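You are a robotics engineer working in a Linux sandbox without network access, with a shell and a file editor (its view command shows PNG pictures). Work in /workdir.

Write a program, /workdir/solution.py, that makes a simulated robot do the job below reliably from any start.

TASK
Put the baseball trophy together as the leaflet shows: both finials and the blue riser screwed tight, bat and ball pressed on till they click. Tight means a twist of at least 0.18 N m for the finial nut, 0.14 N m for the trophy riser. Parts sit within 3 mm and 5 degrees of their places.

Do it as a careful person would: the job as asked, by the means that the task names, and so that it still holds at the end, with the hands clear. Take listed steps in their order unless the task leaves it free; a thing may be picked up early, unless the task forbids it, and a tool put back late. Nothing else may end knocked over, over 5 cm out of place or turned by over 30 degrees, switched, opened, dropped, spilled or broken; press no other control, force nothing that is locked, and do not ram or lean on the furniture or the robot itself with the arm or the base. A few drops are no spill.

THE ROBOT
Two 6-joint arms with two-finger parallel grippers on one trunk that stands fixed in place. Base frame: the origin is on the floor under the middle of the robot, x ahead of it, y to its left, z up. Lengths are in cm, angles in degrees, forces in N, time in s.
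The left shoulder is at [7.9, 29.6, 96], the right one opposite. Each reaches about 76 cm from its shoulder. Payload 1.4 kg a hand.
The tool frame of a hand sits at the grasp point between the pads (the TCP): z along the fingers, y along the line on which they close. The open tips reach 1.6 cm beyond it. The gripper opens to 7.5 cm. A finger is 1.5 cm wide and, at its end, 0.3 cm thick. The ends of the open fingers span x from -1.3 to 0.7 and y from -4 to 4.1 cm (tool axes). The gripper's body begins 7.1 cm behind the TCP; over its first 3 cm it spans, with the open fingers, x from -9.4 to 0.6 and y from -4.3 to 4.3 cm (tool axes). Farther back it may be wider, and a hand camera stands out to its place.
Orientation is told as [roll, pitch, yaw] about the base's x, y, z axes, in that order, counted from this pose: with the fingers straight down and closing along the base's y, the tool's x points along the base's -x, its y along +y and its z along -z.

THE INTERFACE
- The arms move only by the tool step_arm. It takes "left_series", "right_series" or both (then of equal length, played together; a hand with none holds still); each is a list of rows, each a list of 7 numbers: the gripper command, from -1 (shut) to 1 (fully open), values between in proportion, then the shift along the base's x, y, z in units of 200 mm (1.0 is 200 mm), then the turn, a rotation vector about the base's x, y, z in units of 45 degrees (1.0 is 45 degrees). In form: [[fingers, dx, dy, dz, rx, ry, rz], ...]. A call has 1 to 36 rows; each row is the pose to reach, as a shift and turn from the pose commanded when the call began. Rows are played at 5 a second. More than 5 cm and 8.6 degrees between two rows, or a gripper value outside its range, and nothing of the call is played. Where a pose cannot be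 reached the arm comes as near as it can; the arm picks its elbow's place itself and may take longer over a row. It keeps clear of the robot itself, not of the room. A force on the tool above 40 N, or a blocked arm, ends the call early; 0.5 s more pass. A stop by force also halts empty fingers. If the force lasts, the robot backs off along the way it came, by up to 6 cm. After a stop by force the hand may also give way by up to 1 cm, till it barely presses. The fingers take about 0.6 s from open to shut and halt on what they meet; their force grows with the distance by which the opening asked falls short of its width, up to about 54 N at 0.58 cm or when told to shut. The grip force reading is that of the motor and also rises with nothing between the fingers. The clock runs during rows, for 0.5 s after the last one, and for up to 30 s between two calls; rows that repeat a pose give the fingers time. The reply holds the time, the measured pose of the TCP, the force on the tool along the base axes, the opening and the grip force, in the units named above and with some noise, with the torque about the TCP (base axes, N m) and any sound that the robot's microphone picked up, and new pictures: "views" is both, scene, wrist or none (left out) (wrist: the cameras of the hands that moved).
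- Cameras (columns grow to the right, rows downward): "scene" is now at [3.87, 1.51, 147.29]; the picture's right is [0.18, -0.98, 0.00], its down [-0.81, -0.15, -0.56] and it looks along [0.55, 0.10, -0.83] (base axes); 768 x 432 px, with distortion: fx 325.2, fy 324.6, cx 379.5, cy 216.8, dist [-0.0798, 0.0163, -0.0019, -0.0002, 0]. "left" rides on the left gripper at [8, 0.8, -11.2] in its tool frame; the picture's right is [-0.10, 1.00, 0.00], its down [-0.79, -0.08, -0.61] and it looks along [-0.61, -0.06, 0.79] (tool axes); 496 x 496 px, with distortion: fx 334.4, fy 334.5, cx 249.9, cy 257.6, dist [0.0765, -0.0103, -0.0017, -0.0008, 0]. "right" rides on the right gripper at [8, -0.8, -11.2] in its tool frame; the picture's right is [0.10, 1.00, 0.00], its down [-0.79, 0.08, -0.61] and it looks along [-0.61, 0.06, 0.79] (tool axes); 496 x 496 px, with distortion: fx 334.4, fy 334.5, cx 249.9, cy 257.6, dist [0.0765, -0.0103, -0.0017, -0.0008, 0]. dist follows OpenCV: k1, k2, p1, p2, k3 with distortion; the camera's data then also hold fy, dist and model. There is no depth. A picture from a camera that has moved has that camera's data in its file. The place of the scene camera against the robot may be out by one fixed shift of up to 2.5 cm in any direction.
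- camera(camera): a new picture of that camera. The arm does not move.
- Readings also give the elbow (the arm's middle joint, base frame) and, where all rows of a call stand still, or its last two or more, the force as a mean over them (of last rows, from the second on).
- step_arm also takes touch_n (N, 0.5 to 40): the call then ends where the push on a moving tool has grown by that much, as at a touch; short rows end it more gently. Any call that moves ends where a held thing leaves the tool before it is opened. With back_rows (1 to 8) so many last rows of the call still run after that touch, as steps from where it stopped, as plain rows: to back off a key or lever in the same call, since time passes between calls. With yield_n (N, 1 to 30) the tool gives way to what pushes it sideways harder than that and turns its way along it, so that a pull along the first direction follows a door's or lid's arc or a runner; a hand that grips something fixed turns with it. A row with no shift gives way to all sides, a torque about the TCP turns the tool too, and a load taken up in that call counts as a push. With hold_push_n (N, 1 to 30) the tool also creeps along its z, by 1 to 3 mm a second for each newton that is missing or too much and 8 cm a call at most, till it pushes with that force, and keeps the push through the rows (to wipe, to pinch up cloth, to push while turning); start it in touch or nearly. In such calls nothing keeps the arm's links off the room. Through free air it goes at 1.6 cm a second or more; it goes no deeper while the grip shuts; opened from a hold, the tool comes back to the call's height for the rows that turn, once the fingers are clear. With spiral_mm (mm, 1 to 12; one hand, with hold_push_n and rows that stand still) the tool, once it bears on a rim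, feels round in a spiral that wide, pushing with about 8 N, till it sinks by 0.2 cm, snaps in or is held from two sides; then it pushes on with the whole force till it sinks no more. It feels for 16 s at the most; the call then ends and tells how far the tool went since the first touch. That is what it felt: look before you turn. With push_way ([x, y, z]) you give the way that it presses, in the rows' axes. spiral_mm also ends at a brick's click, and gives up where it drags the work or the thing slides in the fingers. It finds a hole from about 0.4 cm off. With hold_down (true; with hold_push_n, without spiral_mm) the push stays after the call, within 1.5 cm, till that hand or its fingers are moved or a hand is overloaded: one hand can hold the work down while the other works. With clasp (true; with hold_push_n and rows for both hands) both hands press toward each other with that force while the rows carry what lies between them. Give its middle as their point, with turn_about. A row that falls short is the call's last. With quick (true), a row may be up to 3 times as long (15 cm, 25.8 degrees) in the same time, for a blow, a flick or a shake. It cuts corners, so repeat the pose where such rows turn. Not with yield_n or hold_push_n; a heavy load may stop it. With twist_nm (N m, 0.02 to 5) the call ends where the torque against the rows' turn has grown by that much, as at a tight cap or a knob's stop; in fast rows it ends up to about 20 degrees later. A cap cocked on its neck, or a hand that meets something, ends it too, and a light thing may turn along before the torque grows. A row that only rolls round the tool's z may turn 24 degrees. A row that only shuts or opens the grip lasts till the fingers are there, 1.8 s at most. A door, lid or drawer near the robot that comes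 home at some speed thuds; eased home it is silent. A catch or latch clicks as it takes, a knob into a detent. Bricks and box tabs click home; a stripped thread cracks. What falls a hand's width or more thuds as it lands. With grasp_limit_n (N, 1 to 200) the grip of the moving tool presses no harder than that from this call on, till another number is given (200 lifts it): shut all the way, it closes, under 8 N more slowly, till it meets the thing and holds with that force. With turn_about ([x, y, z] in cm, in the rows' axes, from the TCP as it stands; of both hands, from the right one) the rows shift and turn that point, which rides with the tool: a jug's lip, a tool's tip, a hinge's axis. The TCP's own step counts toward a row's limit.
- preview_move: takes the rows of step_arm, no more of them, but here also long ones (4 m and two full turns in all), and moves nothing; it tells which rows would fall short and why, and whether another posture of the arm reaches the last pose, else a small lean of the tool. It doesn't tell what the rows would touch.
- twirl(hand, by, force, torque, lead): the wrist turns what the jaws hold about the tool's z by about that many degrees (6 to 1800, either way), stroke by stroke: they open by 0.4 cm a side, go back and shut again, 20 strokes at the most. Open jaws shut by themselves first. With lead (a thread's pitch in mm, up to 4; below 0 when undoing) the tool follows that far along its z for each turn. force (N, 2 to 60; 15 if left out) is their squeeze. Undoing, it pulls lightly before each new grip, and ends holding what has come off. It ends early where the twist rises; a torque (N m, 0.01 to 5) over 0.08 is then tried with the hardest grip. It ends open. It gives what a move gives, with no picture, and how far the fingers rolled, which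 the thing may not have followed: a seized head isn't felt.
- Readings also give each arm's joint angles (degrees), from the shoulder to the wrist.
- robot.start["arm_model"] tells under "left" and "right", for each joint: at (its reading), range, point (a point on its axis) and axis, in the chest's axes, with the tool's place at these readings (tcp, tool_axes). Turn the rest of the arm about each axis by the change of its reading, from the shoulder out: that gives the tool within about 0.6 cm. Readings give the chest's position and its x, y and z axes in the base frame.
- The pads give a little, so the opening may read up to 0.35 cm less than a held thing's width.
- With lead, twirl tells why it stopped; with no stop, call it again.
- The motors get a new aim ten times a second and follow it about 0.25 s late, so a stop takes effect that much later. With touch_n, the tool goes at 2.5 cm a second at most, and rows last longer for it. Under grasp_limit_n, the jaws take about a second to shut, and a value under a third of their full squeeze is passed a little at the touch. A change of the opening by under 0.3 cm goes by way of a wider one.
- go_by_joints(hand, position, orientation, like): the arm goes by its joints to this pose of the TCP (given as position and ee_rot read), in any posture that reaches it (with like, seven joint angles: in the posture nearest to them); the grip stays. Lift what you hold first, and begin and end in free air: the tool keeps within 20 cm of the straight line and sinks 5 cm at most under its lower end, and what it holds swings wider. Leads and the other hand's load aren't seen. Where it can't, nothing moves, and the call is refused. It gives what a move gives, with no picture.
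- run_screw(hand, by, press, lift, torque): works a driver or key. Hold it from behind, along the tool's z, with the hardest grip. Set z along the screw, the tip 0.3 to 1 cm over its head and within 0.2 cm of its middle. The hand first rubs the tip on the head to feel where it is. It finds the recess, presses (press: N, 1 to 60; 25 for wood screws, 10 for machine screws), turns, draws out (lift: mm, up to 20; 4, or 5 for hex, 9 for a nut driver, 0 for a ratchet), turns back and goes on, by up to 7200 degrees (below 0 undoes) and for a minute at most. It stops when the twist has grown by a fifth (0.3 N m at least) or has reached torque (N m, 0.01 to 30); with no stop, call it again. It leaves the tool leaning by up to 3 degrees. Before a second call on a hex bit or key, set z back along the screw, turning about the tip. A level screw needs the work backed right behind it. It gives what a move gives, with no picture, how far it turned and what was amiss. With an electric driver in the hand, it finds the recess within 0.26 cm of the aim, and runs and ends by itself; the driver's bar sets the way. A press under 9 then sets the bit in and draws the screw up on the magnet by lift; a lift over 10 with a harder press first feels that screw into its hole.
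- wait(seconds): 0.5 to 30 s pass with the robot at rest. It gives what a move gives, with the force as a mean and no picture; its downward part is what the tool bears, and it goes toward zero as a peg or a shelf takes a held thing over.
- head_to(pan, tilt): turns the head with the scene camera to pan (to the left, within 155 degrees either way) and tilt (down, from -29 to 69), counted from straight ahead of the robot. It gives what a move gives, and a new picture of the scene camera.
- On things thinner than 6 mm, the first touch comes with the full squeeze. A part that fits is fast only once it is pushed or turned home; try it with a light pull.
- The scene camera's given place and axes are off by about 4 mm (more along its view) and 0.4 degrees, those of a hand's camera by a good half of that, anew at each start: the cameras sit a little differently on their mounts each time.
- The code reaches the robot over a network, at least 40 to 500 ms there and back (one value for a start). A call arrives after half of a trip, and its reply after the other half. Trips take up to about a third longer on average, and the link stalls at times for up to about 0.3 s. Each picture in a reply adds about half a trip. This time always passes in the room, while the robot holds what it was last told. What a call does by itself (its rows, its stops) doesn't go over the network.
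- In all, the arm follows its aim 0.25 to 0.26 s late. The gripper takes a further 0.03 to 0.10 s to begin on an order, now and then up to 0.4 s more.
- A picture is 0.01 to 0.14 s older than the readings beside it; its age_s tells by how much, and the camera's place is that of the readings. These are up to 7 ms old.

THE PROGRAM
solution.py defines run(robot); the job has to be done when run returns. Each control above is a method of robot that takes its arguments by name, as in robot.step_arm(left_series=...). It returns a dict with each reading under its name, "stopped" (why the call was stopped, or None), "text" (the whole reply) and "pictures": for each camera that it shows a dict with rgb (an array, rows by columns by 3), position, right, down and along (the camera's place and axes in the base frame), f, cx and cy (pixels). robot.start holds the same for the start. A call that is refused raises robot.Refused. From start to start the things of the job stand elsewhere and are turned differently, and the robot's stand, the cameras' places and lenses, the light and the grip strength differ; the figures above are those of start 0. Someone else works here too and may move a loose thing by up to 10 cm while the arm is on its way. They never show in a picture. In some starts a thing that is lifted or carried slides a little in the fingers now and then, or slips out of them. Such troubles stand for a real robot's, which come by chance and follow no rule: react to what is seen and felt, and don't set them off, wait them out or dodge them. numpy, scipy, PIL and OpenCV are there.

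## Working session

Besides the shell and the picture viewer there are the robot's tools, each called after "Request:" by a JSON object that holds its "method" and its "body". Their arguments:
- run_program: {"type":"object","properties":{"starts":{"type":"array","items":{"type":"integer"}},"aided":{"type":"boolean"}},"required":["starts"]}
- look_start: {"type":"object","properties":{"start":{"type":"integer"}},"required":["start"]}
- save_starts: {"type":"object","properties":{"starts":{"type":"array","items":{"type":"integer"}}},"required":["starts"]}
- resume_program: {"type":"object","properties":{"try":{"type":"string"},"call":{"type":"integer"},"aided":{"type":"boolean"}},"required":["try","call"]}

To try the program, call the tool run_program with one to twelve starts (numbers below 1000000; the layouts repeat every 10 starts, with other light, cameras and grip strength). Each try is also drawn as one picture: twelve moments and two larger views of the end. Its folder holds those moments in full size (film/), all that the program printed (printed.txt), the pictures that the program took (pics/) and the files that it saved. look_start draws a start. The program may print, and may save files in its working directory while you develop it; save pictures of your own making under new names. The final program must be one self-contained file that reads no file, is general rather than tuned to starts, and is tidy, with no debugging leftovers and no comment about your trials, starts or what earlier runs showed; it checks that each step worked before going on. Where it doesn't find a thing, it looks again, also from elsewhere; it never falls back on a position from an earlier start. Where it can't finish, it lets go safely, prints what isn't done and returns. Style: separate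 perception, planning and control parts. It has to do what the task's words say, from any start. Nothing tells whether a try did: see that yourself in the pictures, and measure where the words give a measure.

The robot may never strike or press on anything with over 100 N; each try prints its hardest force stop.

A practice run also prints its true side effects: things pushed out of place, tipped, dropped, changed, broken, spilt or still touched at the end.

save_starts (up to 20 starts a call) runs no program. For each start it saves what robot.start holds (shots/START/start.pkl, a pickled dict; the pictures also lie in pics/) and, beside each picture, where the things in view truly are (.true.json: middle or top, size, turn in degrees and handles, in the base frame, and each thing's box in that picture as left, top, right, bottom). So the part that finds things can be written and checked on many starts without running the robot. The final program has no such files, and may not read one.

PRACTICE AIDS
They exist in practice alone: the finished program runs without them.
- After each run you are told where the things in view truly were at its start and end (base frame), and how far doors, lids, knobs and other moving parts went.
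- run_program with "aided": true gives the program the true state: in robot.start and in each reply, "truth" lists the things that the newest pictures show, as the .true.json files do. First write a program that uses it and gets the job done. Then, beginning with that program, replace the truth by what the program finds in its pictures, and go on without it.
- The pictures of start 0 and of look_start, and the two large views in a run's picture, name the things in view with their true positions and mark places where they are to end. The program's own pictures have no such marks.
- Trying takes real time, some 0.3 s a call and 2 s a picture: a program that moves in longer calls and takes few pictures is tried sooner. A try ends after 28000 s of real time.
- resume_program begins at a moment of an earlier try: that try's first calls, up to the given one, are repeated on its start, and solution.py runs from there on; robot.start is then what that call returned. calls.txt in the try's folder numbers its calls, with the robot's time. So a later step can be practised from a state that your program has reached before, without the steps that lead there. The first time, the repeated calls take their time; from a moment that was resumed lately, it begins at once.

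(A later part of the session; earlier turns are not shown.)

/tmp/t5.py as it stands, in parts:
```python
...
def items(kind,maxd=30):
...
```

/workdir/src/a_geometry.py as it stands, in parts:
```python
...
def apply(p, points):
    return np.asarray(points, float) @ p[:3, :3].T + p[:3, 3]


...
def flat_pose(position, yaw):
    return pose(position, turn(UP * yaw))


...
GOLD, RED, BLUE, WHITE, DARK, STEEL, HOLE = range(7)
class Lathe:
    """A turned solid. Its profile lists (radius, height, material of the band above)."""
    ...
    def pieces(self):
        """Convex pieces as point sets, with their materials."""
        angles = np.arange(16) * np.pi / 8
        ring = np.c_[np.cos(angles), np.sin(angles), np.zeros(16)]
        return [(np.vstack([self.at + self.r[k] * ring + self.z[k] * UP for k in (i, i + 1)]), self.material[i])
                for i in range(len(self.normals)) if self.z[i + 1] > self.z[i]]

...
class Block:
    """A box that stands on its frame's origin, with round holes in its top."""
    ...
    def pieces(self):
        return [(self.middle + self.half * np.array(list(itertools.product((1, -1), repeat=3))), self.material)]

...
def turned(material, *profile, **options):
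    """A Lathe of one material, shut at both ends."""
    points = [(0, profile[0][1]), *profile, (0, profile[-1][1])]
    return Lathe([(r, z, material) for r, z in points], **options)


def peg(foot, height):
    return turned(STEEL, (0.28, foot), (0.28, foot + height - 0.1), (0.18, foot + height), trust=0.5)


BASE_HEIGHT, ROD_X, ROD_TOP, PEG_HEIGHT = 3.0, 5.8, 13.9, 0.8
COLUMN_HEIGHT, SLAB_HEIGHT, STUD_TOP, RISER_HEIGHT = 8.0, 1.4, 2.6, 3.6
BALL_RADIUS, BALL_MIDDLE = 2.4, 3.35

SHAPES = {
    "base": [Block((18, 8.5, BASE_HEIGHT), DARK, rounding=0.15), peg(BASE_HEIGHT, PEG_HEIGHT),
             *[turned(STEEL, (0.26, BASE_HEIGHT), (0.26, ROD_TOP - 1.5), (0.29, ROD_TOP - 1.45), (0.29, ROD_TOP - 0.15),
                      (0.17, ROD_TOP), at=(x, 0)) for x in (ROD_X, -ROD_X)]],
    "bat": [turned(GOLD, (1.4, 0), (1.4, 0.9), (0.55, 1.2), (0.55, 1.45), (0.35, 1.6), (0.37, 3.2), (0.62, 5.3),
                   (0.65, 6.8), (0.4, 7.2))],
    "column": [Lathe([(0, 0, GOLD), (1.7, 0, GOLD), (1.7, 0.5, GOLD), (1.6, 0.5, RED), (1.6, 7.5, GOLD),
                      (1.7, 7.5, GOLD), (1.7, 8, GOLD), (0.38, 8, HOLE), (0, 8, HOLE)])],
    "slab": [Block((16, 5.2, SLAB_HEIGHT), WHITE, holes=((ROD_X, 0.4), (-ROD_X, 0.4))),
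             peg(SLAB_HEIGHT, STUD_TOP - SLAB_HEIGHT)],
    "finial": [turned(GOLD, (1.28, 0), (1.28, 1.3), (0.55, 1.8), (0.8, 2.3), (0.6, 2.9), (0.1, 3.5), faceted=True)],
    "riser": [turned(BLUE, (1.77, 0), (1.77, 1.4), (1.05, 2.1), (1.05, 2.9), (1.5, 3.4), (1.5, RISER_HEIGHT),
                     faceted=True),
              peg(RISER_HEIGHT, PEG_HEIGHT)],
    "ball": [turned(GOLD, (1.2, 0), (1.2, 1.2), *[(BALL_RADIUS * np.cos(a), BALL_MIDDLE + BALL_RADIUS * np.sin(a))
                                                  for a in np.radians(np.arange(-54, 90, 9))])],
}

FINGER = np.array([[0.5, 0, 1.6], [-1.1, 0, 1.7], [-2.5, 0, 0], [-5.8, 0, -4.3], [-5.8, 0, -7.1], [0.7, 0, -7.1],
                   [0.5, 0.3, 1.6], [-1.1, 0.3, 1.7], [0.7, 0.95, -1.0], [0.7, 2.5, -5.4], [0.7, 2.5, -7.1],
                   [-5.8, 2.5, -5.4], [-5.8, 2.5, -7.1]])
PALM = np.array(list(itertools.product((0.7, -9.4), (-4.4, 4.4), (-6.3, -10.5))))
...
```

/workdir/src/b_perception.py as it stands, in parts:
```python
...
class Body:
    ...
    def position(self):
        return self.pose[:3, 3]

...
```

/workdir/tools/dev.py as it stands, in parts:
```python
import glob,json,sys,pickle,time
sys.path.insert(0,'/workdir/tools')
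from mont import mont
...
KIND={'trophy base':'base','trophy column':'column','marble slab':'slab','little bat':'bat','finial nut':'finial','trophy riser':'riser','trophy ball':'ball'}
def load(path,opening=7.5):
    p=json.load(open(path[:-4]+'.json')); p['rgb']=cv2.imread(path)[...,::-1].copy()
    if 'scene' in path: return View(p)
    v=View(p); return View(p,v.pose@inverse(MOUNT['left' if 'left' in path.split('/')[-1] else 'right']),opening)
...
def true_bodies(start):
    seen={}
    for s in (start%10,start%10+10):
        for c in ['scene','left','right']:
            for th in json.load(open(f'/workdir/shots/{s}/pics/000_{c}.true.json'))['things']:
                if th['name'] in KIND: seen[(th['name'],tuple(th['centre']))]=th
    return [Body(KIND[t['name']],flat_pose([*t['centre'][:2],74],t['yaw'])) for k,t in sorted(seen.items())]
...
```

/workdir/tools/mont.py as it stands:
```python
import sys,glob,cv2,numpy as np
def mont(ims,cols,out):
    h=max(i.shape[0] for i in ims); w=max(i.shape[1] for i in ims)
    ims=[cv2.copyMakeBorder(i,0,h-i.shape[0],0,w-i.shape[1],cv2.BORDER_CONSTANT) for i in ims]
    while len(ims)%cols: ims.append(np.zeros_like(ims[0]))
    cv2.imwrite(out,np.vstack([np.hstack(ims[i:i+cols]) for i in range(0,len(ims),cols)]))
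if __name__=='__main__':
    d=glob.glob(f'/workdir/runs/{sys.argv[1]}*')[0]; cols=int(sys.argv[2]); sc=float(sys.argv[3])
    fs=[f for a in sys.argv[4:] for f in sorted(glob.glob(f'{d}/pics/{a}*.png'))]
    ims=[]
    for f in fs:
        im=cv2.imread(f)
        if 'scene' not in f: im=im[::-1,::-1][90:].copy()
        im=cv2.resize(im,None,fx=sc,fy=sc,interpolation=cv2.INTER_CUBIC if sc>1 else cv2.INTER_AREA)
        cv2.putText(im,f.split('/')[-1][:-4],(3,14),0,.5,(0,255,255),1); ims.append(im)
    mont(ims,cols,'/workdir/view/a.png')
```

View /workdir/start0/pics/000_scene.png

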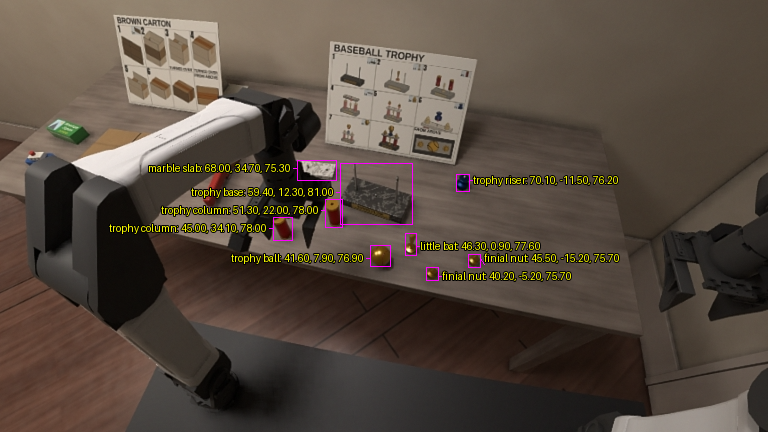

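```bash
cd /workdir && cat > /tmp/l.py <<'E'
import sys; sys.path.insert(0,'/workdir/tools')
from dev import *
import matplotlib
E
python3 /tmp/l.py 2>&1 | tail -1
cat > /tmp/l.py <<'E'
import sys; sys.path.insert(0,'/workdir/tools')
from dev import *
ims=[]
for s in range(10):
    B=true_bodies(s)
    print(s,' '.join(f"{b.kind}({b.position[0]:.0f},{b.position[1]:.0f})" for b in B))
    im=np.full((330,500,3),255,np.uint8)
    def P(p): return (int(250-p[1]*4),int(400-p[0]*4))
    for side,g in SIDES.items():
        for r,c in((42,(0,160,0)),(50,(200,200,0)),(67,(200,200,200))): cv2.circle(im,P([6,30*g]),r*4,c,1)
    seen={}
    for ss in (s,s+10):
        for c in ['scene','left','right']:
            for th in json.load(open(f'/workdir/shots/{ss}/pics/000_{c}.true.json'))['things']:
                if th['name'] not in KIND: seen[th['name'],tuple(th['centre'])]=th
    for th in seen.values():
        T=flat_pose(th['centre'],th.get('yaw',0) or 0); h=np.array(th['size'][:2])/2
        pts=apply(T,[[h[0]*a,h[1]*b,0] for a,b in((1,1),(1,-1),(-1,-1),(-1,1))])
        cv2.polylines(im,[np.array([P(p) for p in pts])],True,(120,120,120),1); cv2.putText(im,th['name'][:14],P(th['centre']),0,.3,(0,0,0))
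    for b in B:
        for pts,m in b.pieces():
            cv2.fillConvexPoly(im,cv2.convexHull(np.array([P(p) for p in pts])),[(0,180,220),(0,0,200),(200,0,0),(190,190,190),(50,50,50),(255,255,255),(0,0,0)][m])
    cv2.putText(im,str(s),(5,20),0,.7,(0,0,0),2)
    ims.append(im)
mont(ims,3,'/workdir/view/a.png')
E
python3 /tmp/l.py
```

```text
ModuleNotFoundError: No module named 'matplotlib'
0 finial(40,-5) finial(46,-15) bat(46,1) slab(68,35) ball(42,8) base(59,12) column(45,34) column(51,22) riser(70,-12)
1 finial(49,-16) finial(56,-22) bat(32,4) slab(60,14) ball(61,-33) base(39,-12) column(46,0) column(47,19) riser(41,9)Traceback (most recent call last):
  File "/tmp/l.py", line 17, in <module>
    T=flat_pose(th['centre'],th.get('yaw',0) or 0); h=np.array(th['size'][:2])/2
                                                               ~~^^^^^^^^
KeyError: 'size'
```

View /workdir/view/a.png

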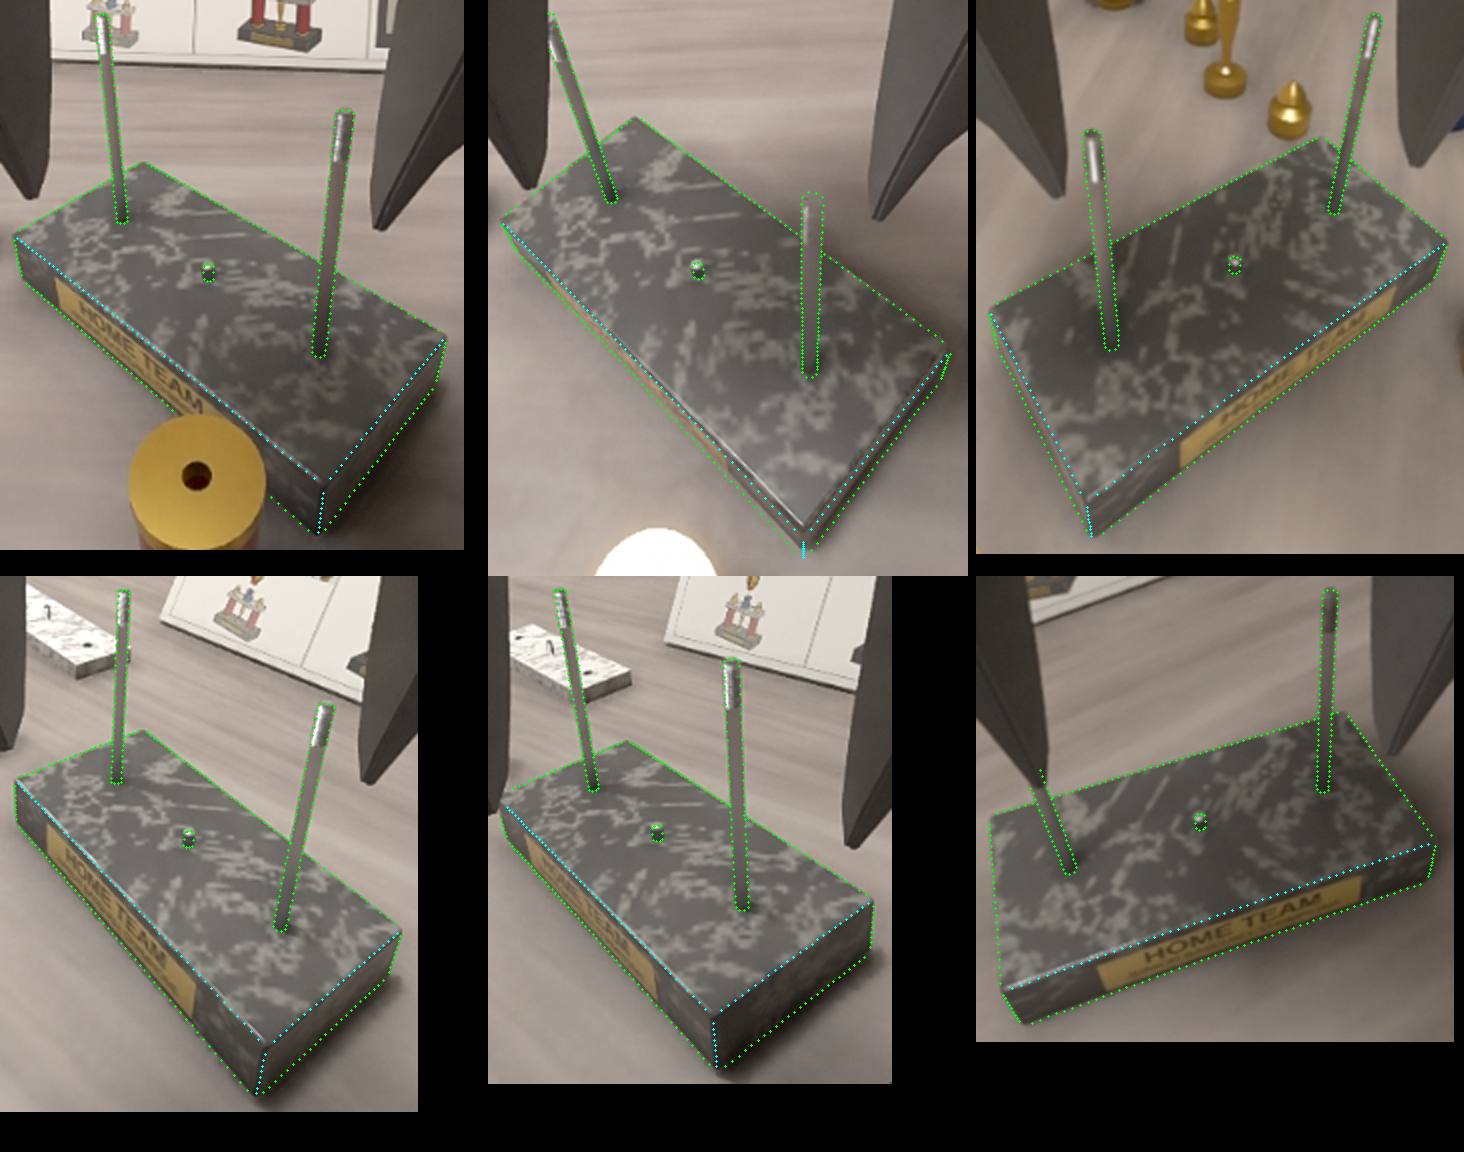

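```bash
cd /workdir && sed -i "s/    for th in seen.values():/    for th in seen.values():\n        if 'size' not in th: print('   ',th); continue/" /tmp/l.py && python3 /tmp/l.py | cut -c1-220
```

```text
0 finial(40,-5) finial(46,-15) bat(46,1) slab(68,35) ball(42,8) base(59,12) column(45,34) column(51,22) riser(70,-12)
1 finial(49,-16) finial(56,-22) bat(32,4) slab(60,14) ball(61,-33) base(39,-12) column(46,0) column(47,19) riser(41,9)
    {'name': 'brown carton right bottom flap', 'centre': [44.7, 63.5, 74.4], 'handles': [[41.9, 66.0, 74.4]], 'moves': 'turns', 'axis': [0.06, 1.0, -0.03], 'pivot': [48.5, 63.3, 74.4], 'now': -0.0, 'shut_open': [90.0, 0.
    {'name': 'brown carton back bottom flap', 'centre': [44.5, 67.0, 75.1], 'handles': [[41.4, 63.6, 75.1]], 'moves': 'turns', 'axis': [-0.06, -1.0, 0.0], 'pivot': [48.4, 66.8, 75.1], 'now': 0.0, 'shut_open': [90.0, 0.0]
    {'name': 'brown carton right wall', 'centre': [53.7, 62.9, 74.4], 'moves': 'turns', 'axis': [-1.0, 0.06, 0.0], 'pivot': [54.1, 70.4, 74.3], 'now': 2.0, 'shut_open': [90.0, 0.0]}
    {'name': 'brown carton back wall', 'centre': [53.9, 66.5, 75.1], 'moves': 'turns', 'axis': [-1.0, 0.06, 0.0], 'pivot': [53.3, 55.5, 74.9], 'now': 178.0, 'shut_open': [90.0, 0.0]}
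2 finial(47,0) finial(47,0) finial(63,-12) bat(48,32) slab(62,25) ball(51,-16) base(47,17) column(45,38) column(52,-6) riser(40,-16)
3 finial(44,-12) finial(51,-20) bat(48,-14) slab(66,26) ball(58,-23) base(45,2) column(33,2) column(50,16) riser(34,-15)
    {'name': 'brown carton right bottom flap', 'centre': [44.7, 70.5, 74.4], 'handles': [[41.9, 73.1, 74.4]], 'moves': 'turns', 'axis': [0.06, 1.0, -0.03], 'pivot': [48.5, 70.3, 74.4], 'now': -0.0, 'shut_open': [90.0, 0.
    {'name': 'brown carton back bottom flap', 'centre': [44.5, 74.1, 75.1], 'handles': [[41.4, 70.7, 75.1]], 'moves': 'turns', 'axis': [-0.06, -1.0, 0.0], 'pivot': [48.4, 73.9, 75.1], 'now': 0.0, 'shut_open': [90.0, 0.0]
    {'name': 'brown carton right wall', 'centre': [53.7, 70.0, 74.4], 'moves': 'turns', 'axis': [-1.0, 0.06, 0.0], 'pivot': [54.1, 77.5, 74.3], 'now': 2.0, 'shut_open': [90.0, 0.0]}
    {'name': 'brown carton back wall', 'centre': [53.9, 73.5, 75.1], 'moves': 'turns', 'axis': [-1.0, 0.06, 0.0], 'pivot': [53.3, 62.6, 74.9], 'now': 178.0, 'shut_open': [90.0, 0.0]}
4 finial(32,-1) finial(37,6) bat(42,14) slab(75,2) ball(41,-25) base(54,-2) column(50,14) column(57,15) riser(41,-33)
5 finial(30,-23) finial(45,-18) bat(44,5) slab(60,19) ball(46,-29) base(37,-8) column(34,4) column(50,2) riser(34,-38)
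    {'name': 'brown carton right bottom flap', 'centre': [41.2, 67.0, 74.4], 'handles': [[38.4, 69.6, 74.4]], 'moves': 'turns', 'axis': [0.06, 1.0, -0.03], 'pivot': [45.0, 66.8, 74.4], 'now': -0.0, 'shut_open': [90.0, 0.
    {'name': 'brown carton back bottom flap', 'centre': [41.0, 70.5, 75.1], 'handles': [[37.8, 67.1, 75.1]], 'moves': 'turns', 'axis': [-0.06, -1.0, 0.0], 'pivot': [44.8, 70.3, 75.1], 'now': 0.0, 'shut_open': [90.0, 0.0]
    {'name': 'brown carton right wall', 'centre': [50.2, 66.5, 74.4], 'moves': 'turns', 'axis': [-1.0, 0.06, 0.0], 'pivot': [50.6, 74.0, 74.3], 'now': 2.0, 'shut_open': [90.0, 0.0]}
    {'name': 'brown carton back wall', 'centre': [50.4, 70.0, 75.1], 'moves': 'turns', 'axis': [-1.0, 0.06, 0.0], 'pivot': [49.8, 59.0, 74.9], 'now': 178.0, 'shut_open': [90.0, 0.0]}
    {'name': 'brown carton right top flap', 'centre': [59.2, 66.0, 74.4], 'handles': [[62.1, 65.8, 74.4]], 'moves': 'turns', 'axis': [-0.06, -1.0, 0.03], 'pivot': [55.3, 66.2, 74.4], 'now': -0.0, 'shut_open': [90.0, 0.0]
6 finial(35,14) finial(49,-16) bat(42,1) slab(38,31) ball(55,-20) base(53,15) column(38,8) column(44,45) riser(43,-7)
7 finial(46,-7) finial(56,-18) bat(40,-4) slab(59,26) ball(66,-28) base(59,4) column(40,25) column(49,23) riser(45,9)
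8 finial(58,-23) finial(60,-8) bat(43,17) slab(72,38) ball(48,-21) base(56,13) column(53,36) column(58,30) riser(50,-2)
9 finial(44,-21) finial(52,-6) finial(52,-6) bat(42,18) slab(54,24) ball(50,-26) base(62,9) column(42,26) column(43,8) riser(56,-10) riser(56,-10)
```

View /workdir/view/a.png

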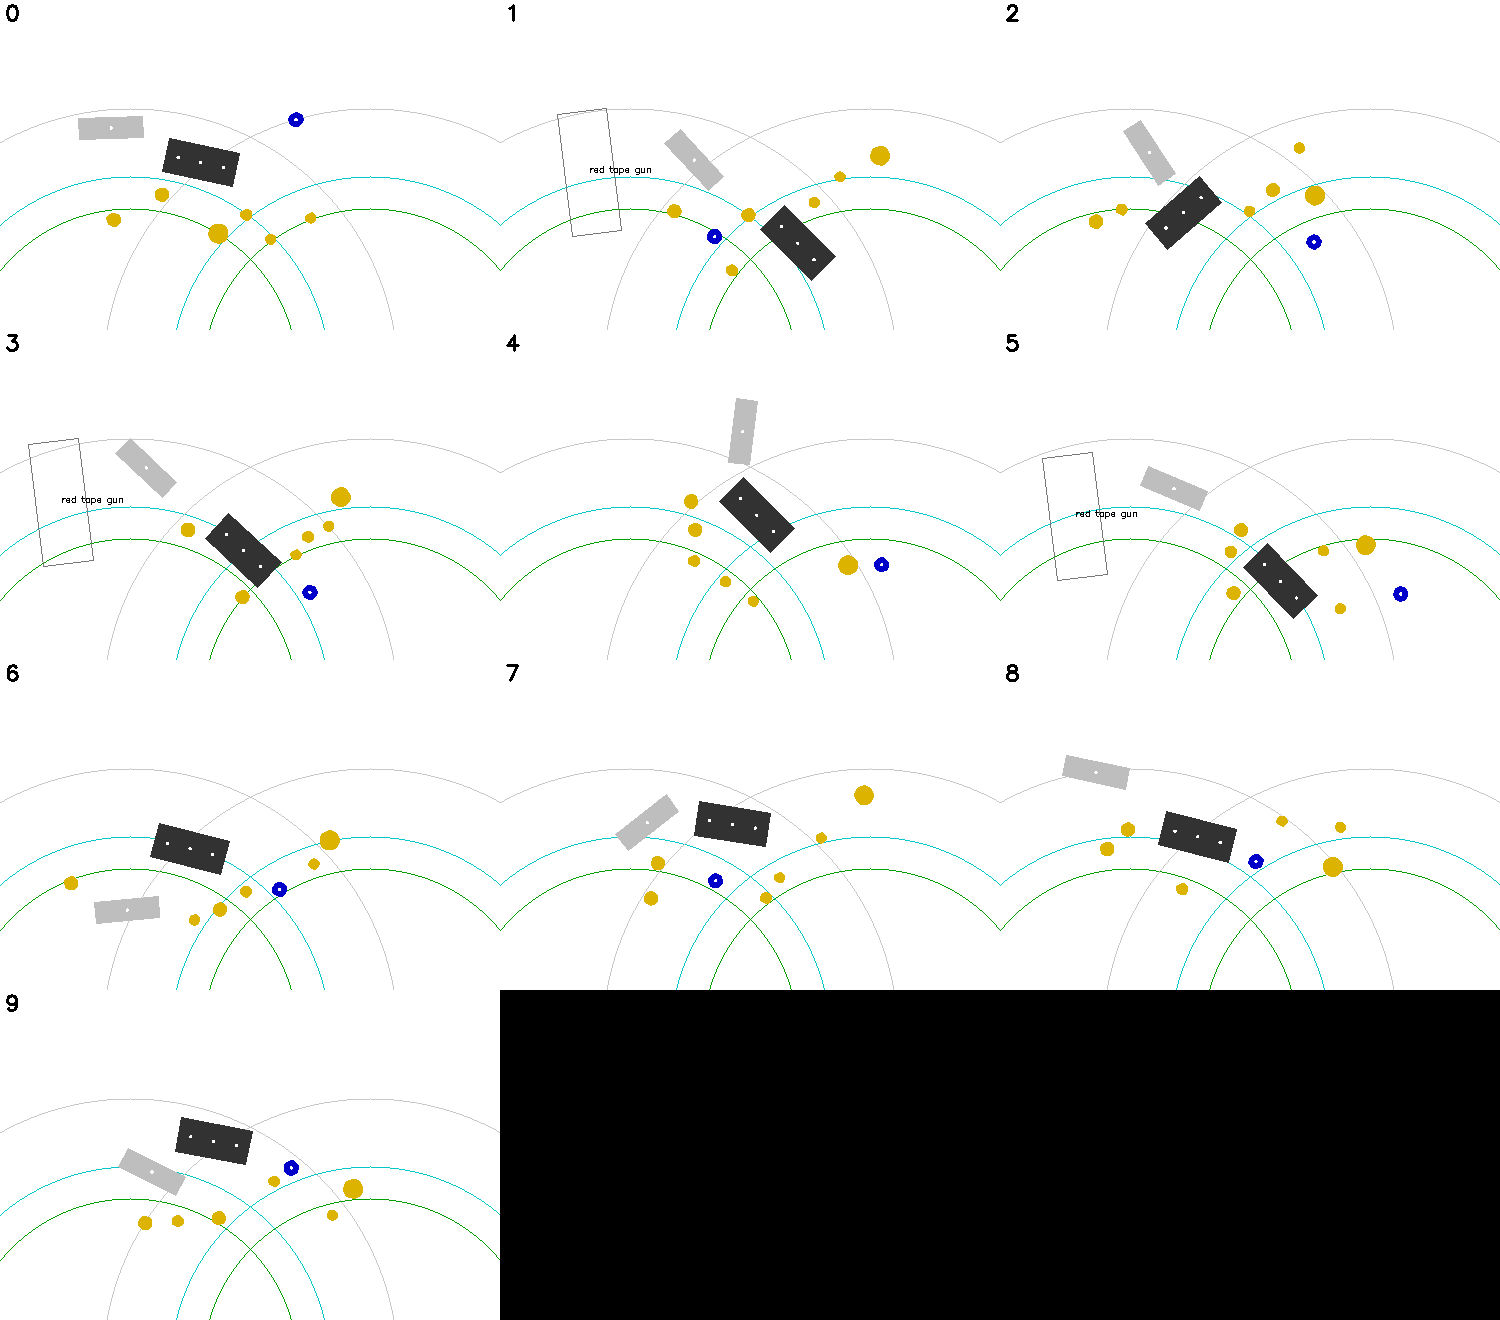

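```bash
cd /workdir && python3 - <<'E'
import re
s=open('src/a_geometry.py').read()
a=s.index('BASE_HEIGHT, ROD_X'); b=s.index('FINGER = np.array')
s=s[:a]+'''BASE_HEIGHT, ROD_X, ROD_TOP, PEG_HEIGHT = 3.0, 5.8, 13.9, 0.8
COLUMN_HEIGHT, SLAB_HEIGHT, STUD_HEIGHT, RISER_HEIGHT = 8.0, 1.3, 1.27, 3.56
BALL_RADIUS, BALL_MIDDLE = 2.4, 3.4

SHAPES = {
    "base": [Block((18, 8.5, BASE_HEIGHT), DARK, rounding=0.15), peg(BASE_HEIGHT, PEG_HEIGHT),
             *[turned(STEEL, (0.26, BASE_HEIGHT), (0.26, ROD_TOP - 1.5), (0.29, ROD_TOP - 1.45), (0.29, ROD_TOP - 0.15),
                      (0.17, ROD_TOP), at=(x, 0)) for x in (ROD_X, -ROD_X)]],
    "bat": [turned(GOLD, (1.4, 0), (1.4, 1.03), (0.6, 1.2), (0.6, 1.49), (0.32, 1.64), (0.34, 3.2), (0.66, 5.25),
                   (0.71, 6.85), (0.4, 7.2))],
    "column": [Lathe([(0, 0, GOLD), (1.7, 0, GOLD), (1.7, 0.55, GOLD), (1.58, 0.55, RED), (1.58, 7.45, GOLD),
                      (1.7, 7.45, GOLD), (1.7, COLUMN_HEIGHT, GOLD), (0.365, COLUMN_HEIGHT, HOLE),
                      (0, COLUMN_HEIGHT, HOLE)])],
    "slab": [Block((16, 5.2, SLAB_HEIGHT), WHITE, holes=((ROD_X, 0.4), (-ROD_X, 0.4)), rounding=0.02),
             peg(SLAB_HEIGHT, STUD_HEIGHT)],
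    "finial": [turned(GOLD, (1.29, 0), (1.29, 1.5), (0.53, 1.78), (0.865, 2.365), (0.62, 2.9), (0.1, 3.46),
                      faceted=True)],
    "riser": [turned(BLUE, (1.78, 0), (1.78, 1.49), (1.04, 2.06), (1.04, 2.84), (1.5, 3.48), (1.5, RISER_HEIGHT),
                     faceted=True),
              peg(RISER_HEIGHT, PEG_HEIGHT)],
    "ball": [turned(GOLD, (1.39, 0), (1.39, 1.4), *[(BALL_RADIUS * np.cos(a), BALL_MIDDLE + BALL_RADIUS * np.sin(a))
                                                    for a in np.radians(np.arange(-54, 90, 9))])],
}

'''+s[b:]
open('src/a_geometry.py','w').write(s)
E
ls runs/009_start3 runs/009_start3/pics | head -80; tail -c 1500 runs/009_start3/printed.txt; cat runs/009_start3/pics/$(ls runs/009_start3/pics | grep json | tail -1); cat tools/calib.py
```

```text
runs/009_start3:
calls.txt
film
film.png
log.pkl
pics
printed.txt
solution.py

runs/009_start3/pics:
000_left.json
000_left.png
000_right.json
000_right.png
000_scene.json
000_scene.png
002_right.json
002_right.png
004_right.json
004_right.png
005_right.json
005_right.png
006_right.json
006_right.png
008_right.json
008_right.png
009_right.json
009_right.png
010_right.json
010_right.png
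011_right.json
011_right.png
013_right.json
013_right.png
014_right.json
014_right.png
015_right.json
015_right.png
017_right.json
017_right.png
018_right.json
018_right.png
020_right.json
020_right.png
021_right.json
021_right.png
022_right.json
022_right.png
024_right.json
024_right.png
025_right.json
025_right.png
026_right.json
026_right.png
027_right.json
027_right.png
029_right.json
029_right.png
030_right.json
030_right.png
031_right.json
031_right.png
033_right.json
033_right.png
037_left.json
037_left.png
039_left.json
039_left.png
040_left.json
040_left.png
042_left.json
042_left.png
043_left.json
043_left.png
044_left.json
044_left.png
046_left.json
046_left.png
047_left.json
047_left.png
.03  0.65  1.24 -0.8  -0.89 -0.39] F [-1.6, 1.4, -2.2] w 7.51 0.0 stop None
95.5 left cmd [35.2   2.26 94.21] [ 1.1 -9.8 -5.8] err [ 0.16  0.05 -0.7 ] dq [-0.5   1.63 -0.87  0.47 -0.86 -0.79] F [5.2, -4.8, 1.4] w 7.51 0.0 stop None
96.7 left cmd [35.2   3.76 94.21] [ 1.1 -9.8 -5.8] err [-0.34 -0.42 -0.7 ] dq [ 0.41  1.58 -0.74  0.63 -0.73  0.62] F [5.1, -5.0, 1.3] w 7.51 0.0 stop None
98.0 left cmd [35.2   2.26 94.21] [ 1.1 -9.8 -5.8] err [-0.02  0.21  0.13] dq [-0.51 -0.76  0.88 -0.52 -0.89 -0.76] F [-2.9, 4.3, -2.3] w 7.51 0.1 stop None
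100.0 left cmd [38.48  1.77 95.29] [-5.6 -0.8 13.8] err [-0.09  0.21  0.47] dq [ 0.2  -1.4   1.06 -0.56  0.82 -0.67] F [-6.5, 5.0, -3.4] w 7.51 0.1 stop None
101.9 left cmd [37.3   3.02 95.29] [-2.1 -5.1 -5.2] err [ 0.05  0.01 -0.47] dq [-0.4   1.11 -0.61  0.52 -0.72  0.57] F [5.0, -3.5, 2.1] w 7.51 0.1 stop None
104.0 left cmd [32.51  3.98 91.  ] [  6.1 -26.1 -18.3] err [-0.07  0.04 -0.5 ] dq [-0.53  1.1  -0.58  0.71 -1.18  0.46] F [3.7, -4.5, 0.3] w 7.51 0.1 stop None
106.8 left cmd [41.08  8.65 94.2 ] [  0.6  -7.7 -62.5] err [-0.14  0.06  0.4 ] dq [ 0.3  -1.31  1.17 -0.75  0.83  0.75] F [-6.2, 3.6, -1.9] w 7.51 0.0 stop None
108.7 left cmd [41.88 13.19 92.07] [  1.2 -22.2 -77. ] err [ 0.    0.11 -0.59] dq [ 0.28  1.4  -0.81  0.71  1.11  0.79] F [5.8, -2.8, 1.3] w 7.51 0.1 stop None
111.8 left cmd [31.24 43.4  96.64] [  0. -15.   0.] err [ 0.   -0.27 -0.54] dq [ 0.24 -0.08  1.3  -1.03 -0.57 -0.75] F [-2.9, -0.8, -2.9] w 7.51 0.0 stop None
{"position": [39.73, 24.47, 99.12], "right": [0.987, 0.1554, 0.0415], "down": [0.0473, -0.5272, 0.8484], "along": [0.1538, -0.8354, -0.5277], "f": 334.4, "cx": 249.9, "cy": 257.6, "fy": 334.5, "dist": [0.0765, -0.0103, -0.0017, -0.0008, 0], "model": "radial", "age_s": 0.025}exec(open('/workdir/tools/dev.py').read())
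def shape_fit(kind,make,p0,items,iters=5,prior=.15):
    p0=np.array(p0,float); p=p0.copy()
    for it in range(iters):
        H=np.diag(np.ones(len(p))/np.broadcast_to(prior,len(p))**2); g=H@(p0-p); tot=[]
        for v,b,others in items:
            b.solids=make(p)
            u=Unknown([v],[1,1,1,3,3,3],origin=b.position)
            sup=fit([v],[b],[u],reaches=(5,3,2),screens=others)[v,b]; tot.append(sup[0])
            if sup[0]<.45 or sup[1]<30: continue
            eye=v.pose[:3,3]; sp=3.5*max(np.linalg.norm(b.position+b.pose[:3,2]*2-eye),8)/v.focal[0]
            S=seen_edges(v,b,[b,*hand_hulls(v.tool(),v.opening),*others])
            A=b.edges(eye,sp)['point']
            idx=[np.argmin(((A-x)**2).sum(1)) for x in S['point']]
            off,suit=edge_candidates(v,S,3)
            m=suit*np.exp(-.5*(off/1.2)**2); sh=m/(m.sum(1,keepdims=True)+.25); w=sh.sum(1)*S['weight']; t=(sh*off).sum(1)/np.maximum(sh.sum(1),1e-9)
            pull=np.stack([((v.project(S['point']+.01*a)-S['pixel'])*S['normal']).sum(1) for a in np.eye(3)],1)*100
            Jc=np.c_[pull,np.radians(np.cross(S['point']-b.position,pull))]
            Js=[]
            for k in range(len(p)):
                b.solids=make(p+np.eye(len(p))[k]*1e-6); A2=b.edges(eye,sp)['point']
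                Js.append(((A2-A)[idx]*pull).sum(1)*1e6 if len(A2)==len(A) else np.zeros(len(idx)))
            b.solids=make(p); Js=np.array(Js).T
            C=np.linalg.inv(Jc.T@(Jc*w[:,None])+np.eye(6)*.1); X=Js.T@(Jc*w[:,None])
            H+=Js.T@(Js*w[:,None])-X@C@X.T; g+=Js.T@(w*t)-X@C@(Jc.T@(w*t))
        p=p+np.linalg.solve(H,g); print(kind,np.round(p,3).tolist(),'sup',round(np.mean(tot),3),len(tot))
    print('  sd',np.sqrt(np.diag(np.linalg.inv(H))).round(3).tolist())
    return p
```

```bash
cd /workdir && python3 - <<'E'
import pickle,glob
L=pickle.load(open('runs/009_start3/log.pkl','rb'))
print(L[5][3]['text']); print({k:v for k,v in L[5][3].items() if k not in('text',)})
s=pickle.load(open('shots/5/start.pkl','rb')); print(s.keys()); print({k:v for k,v in s['pictures']['right'].items() if k!='rgb'})
E
head -20 runs/009_start3/calls.txt | cut -c1-200
```

```text
clock: 15.7
left_position: [28.24, 43.4, 96.64]
left_ee_rot: [0.0, 0.2, 0.7]
left_force: [-0.3, 0.3, -0.5]
left_mean force: [-0.13, 0.1, 0.09]
left_moment: [-0.01, -0.02, 0.04]
left_grip_width: 7.51
left_gripper_force: 0.1
left_joint angles: [-26.8, 6.0, 0.0, 101.4, 72.8, 90.1, -26.0]
left_elbow: [10.2, 32.05, 122.13]
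right_position: [35.46, 2.98, 91.66]
right_ee_rot: [-8.3, -17.9, 6.4]
right_force: [-5.6, -7.1, -1.9]
right_mean force: [-4.48, -6.34, -1.94]
right_moment: [0.08, 0.01, -0.06]
right_grip_width: 7.47
right_gripper_force: 0.0
right_joint angles: [51.2, 40.5, 0.0, 63.4, 69.3, 108.5, 45.0]
right_elbow: [17.89, -15.17, 116.1]
right joints allow a turn about the tool's z of: [70.0, -170.0]
chest position: [-0.02, -0.01, 95.99]
chest axes: [[1.0, 0.0, 0.0], [0.0, 1.0, 0.0], [0.0, 0.0, 1.0]]
head pan, tilt: [4.7, 51.9]
{'stopped': None, 'clock': 15.7, 'left_position': [28.24, 43.4, 96.64], 'left_ee_rot': [0.0, 0.2, 0.7], 'left_force': [-0.3, 0.3, -0.5], 'left_mean force': [-0.13, 0.1, 0.09], 'left_moment': [-0.01, -0.02, 0.04], 'left_grip_width': 7.51, 'left_gripper_force': 0.1, 'left_joint angles': [-26.8, 6.0, 0.0, 101.4, 72.8, 90.1, -26.0], 'left_elbow': [10.2, 32.05, 122.13], 'right_position': [35.46, 2.98, 91.66], 'right_ee_rot': [-8.3, -17.9, 6.4], 'right_force': [-5.6, -7.1, -1.9], 'right_mean force': [-4.48, -6.34, -1.94], 'right_moment': [0.08, 0.01, -0.06], 'right_grip_width': 7.47, 'right_gripper_force': 0.0, 'right_joint angles': [51.2, 40.5, 0.0, 63.4, 69.3, 108.5, 45.0], 'right_elbow': [17.89, -15.17, 116.1], "right joints allow a turn about the tool's z of": [70.0, -170.0], 'chest position': [-0.02, -0.01, 95.99], 'chest axes': [[1.0, 0.0, 0.0], [0.0, 1.0, 0.0], [0.0, 0.0, 1.0]], 'head pan, tilt': [4.7, 51.9], 'truth': [{'name': 'trophy base', 'centre': [44.9, 1.7, 81.0], 'size': [18.0, 8.5, 13.9], 'yaw': -133.0, 'tilt': 0, 'foot_top_z': [74.0, 87.9]}, {'name': 'trophy column', 'centre': [33.2, 1.9, 78.0], 'size': [3.4, 3.4, 8.0], 'yaw': 74.0, 'tilt': 0, 'foot_top_z': [74.0, 82.0]}, {'name': 'trophy column', 'centre': [50.0, 15.5, 78.0], 'size': [3.4, 3.4, 8.0], 'yaw':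 94.0, 'tilt': 0, 'foot_top_z': [74.0, 82.0]}, {'name': 'marble slab', 'centre': [65.5, 25.9, 75.3], 'size': [16.0, 5.2, 2.6], 'yaw': -133.0, 'tilt': 0, 'foot_top_z': [74.0, 76.6]}, {'name': 'little bat', 'centre': [48.3, -14.5, 77.6], 'size': [2.8, 2.8, 7.2], 'yaw': -71.0, 'tilt': 0, 'foot_top_z': [74.0, 81.2]}, {'name': 'finial nut', 'centre': [43.8, -11.5, 75.7], 'size': [2.6, 2.6, 3.5], 'yaw': -23.0, 'tilt': 0, 'foot_top_z': [74.0, 77.5]}, {'name': 'finial nut', 'centre': [50.9, -19.7, 75.7], 'size': [2.6, 2.6, 3.5], 'yaw': -153.0, 'tilt': 0, 'foot_top_z': [74.0, 77.5]}, {'name': 'trophy riser', 'centre': [34.4, -15.0, 76.2], 'size': [3.6, 3.6, 4.4], 'yaw': -138.0, 'tilt': 0, 'foot_top_z': [74.0, 78.4]}, {'name': 'trophy ball', 'centre': [58.2, -22.7, 76.9], 'size': [5.0, 4.9, 5.8], 'yaw': -81.0, 'tilt': 0, 'foot_top_z': [74.0, 79.8]}, {'name': 'red tape gun', 'centre': [56.8, 47.2, 76.9], 'size': [30.7, 12.5, 5.8], 'yaw': 7.0, 'tilt': 0, 'foot_top_z': [74.0, 79.8], 'handles': [[47.7, 44.4, 76.9]]}, {'name': 'brown carton right bottom flap', 'centre': [44.7, 70.5, 74.4], 'handles': [[41.9, 73.1, 74.4]], 'moves': 'turns', 'axis': [0.06, 1.0, -0.03], 'pivot': [48.5, 70.3, 74.4], 'now': -0.0, 'shut_open': [90.0, 0.0]}, {'name': 'brown carton back bottom flap', 'centre': [44.5, 74.1, 75.1], 'handles': [[41.4, 70.7, 75.1]], 'moves': 'turns', 'axis': [-0.06, -1.0, 0.0], 'pivot': [48.4, 73.9, 75.1], 'now': 0.0, 'shut_open': [90.0, 0.0]}, {'name': 'brown carton right wall', 'centre': [53.7, 70.0, 74.4], 'moves': 'turns', 'axis': [-1.0, 0.06, 0.0], 'pivot': [54.1, 77.5, 74.3], 'now': 2.0, 'shut_open': [90.0, 0.0]}, {'name': 'brown carton back wall', 'centre': [53.9, 73.5, 75.1], 'moves': 'turns', 'axis': [-1.0, 0.06, 0.0], 'pivot': [53.3, 62.6, 74.9], 'now': 178.0, 'shut_open':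 [90.0, 0.0]}]}
dict_keys(['stopped', 'text', 'clock', 'left_position', 'left_ee_rot', 'left_force', 'left_moment', 'left_grip_width', 'left_gripper_force', 'left_joint angles', 'left_elbow', 'right_position', 'right_ee_rot', 'right_force', 'right_moment', 'right_grip_width', 'right_gripper_force', 'right_joint angles', 'right_elbow', 'chest position', 'chest axes', 'head pan, tilt', 'pictures', 'arm_model'])
{'position': array([ 26.92, -31.14, 107.78]), 'right': array([-0.1193,  0.9928,  0.0115]), 'down': array([0.7827, 0.0869, 0.6162]), 'along': array([ 0.6108,  0.0826, -0.7875]), 'f': 334.4, 'cx': 249.9, 'cy': 257.6, 'fy': 334.5, 'dist': array([ 0.0765, -0.0103, -0.0017, -0.0008,  0.    ]), 'model': 'radial', 'age_s': 0.032}
1 1.4 s step_arm
2 5.6 s step_arm
3 7.5 s step_arm
4 9.7 s step_arm
5 13.8 s step_arm
6 15.7 s step_arm
7 16.9 s step_arm
8 18.2 s step_arm
9 19.4 s step_arm
10 20.7 s step_arm
11 24.4 s step_arm
12 26.6 s step_arm
13 30.3 s step_arm
14 33.4 s step_arm
15 35.2 s step_arm
16 37.3 s step_arm
17 38.5 s step_arm
18 39.8 s step_arm
19 41.0 s step_arm
20 42.3 s step_arm
```

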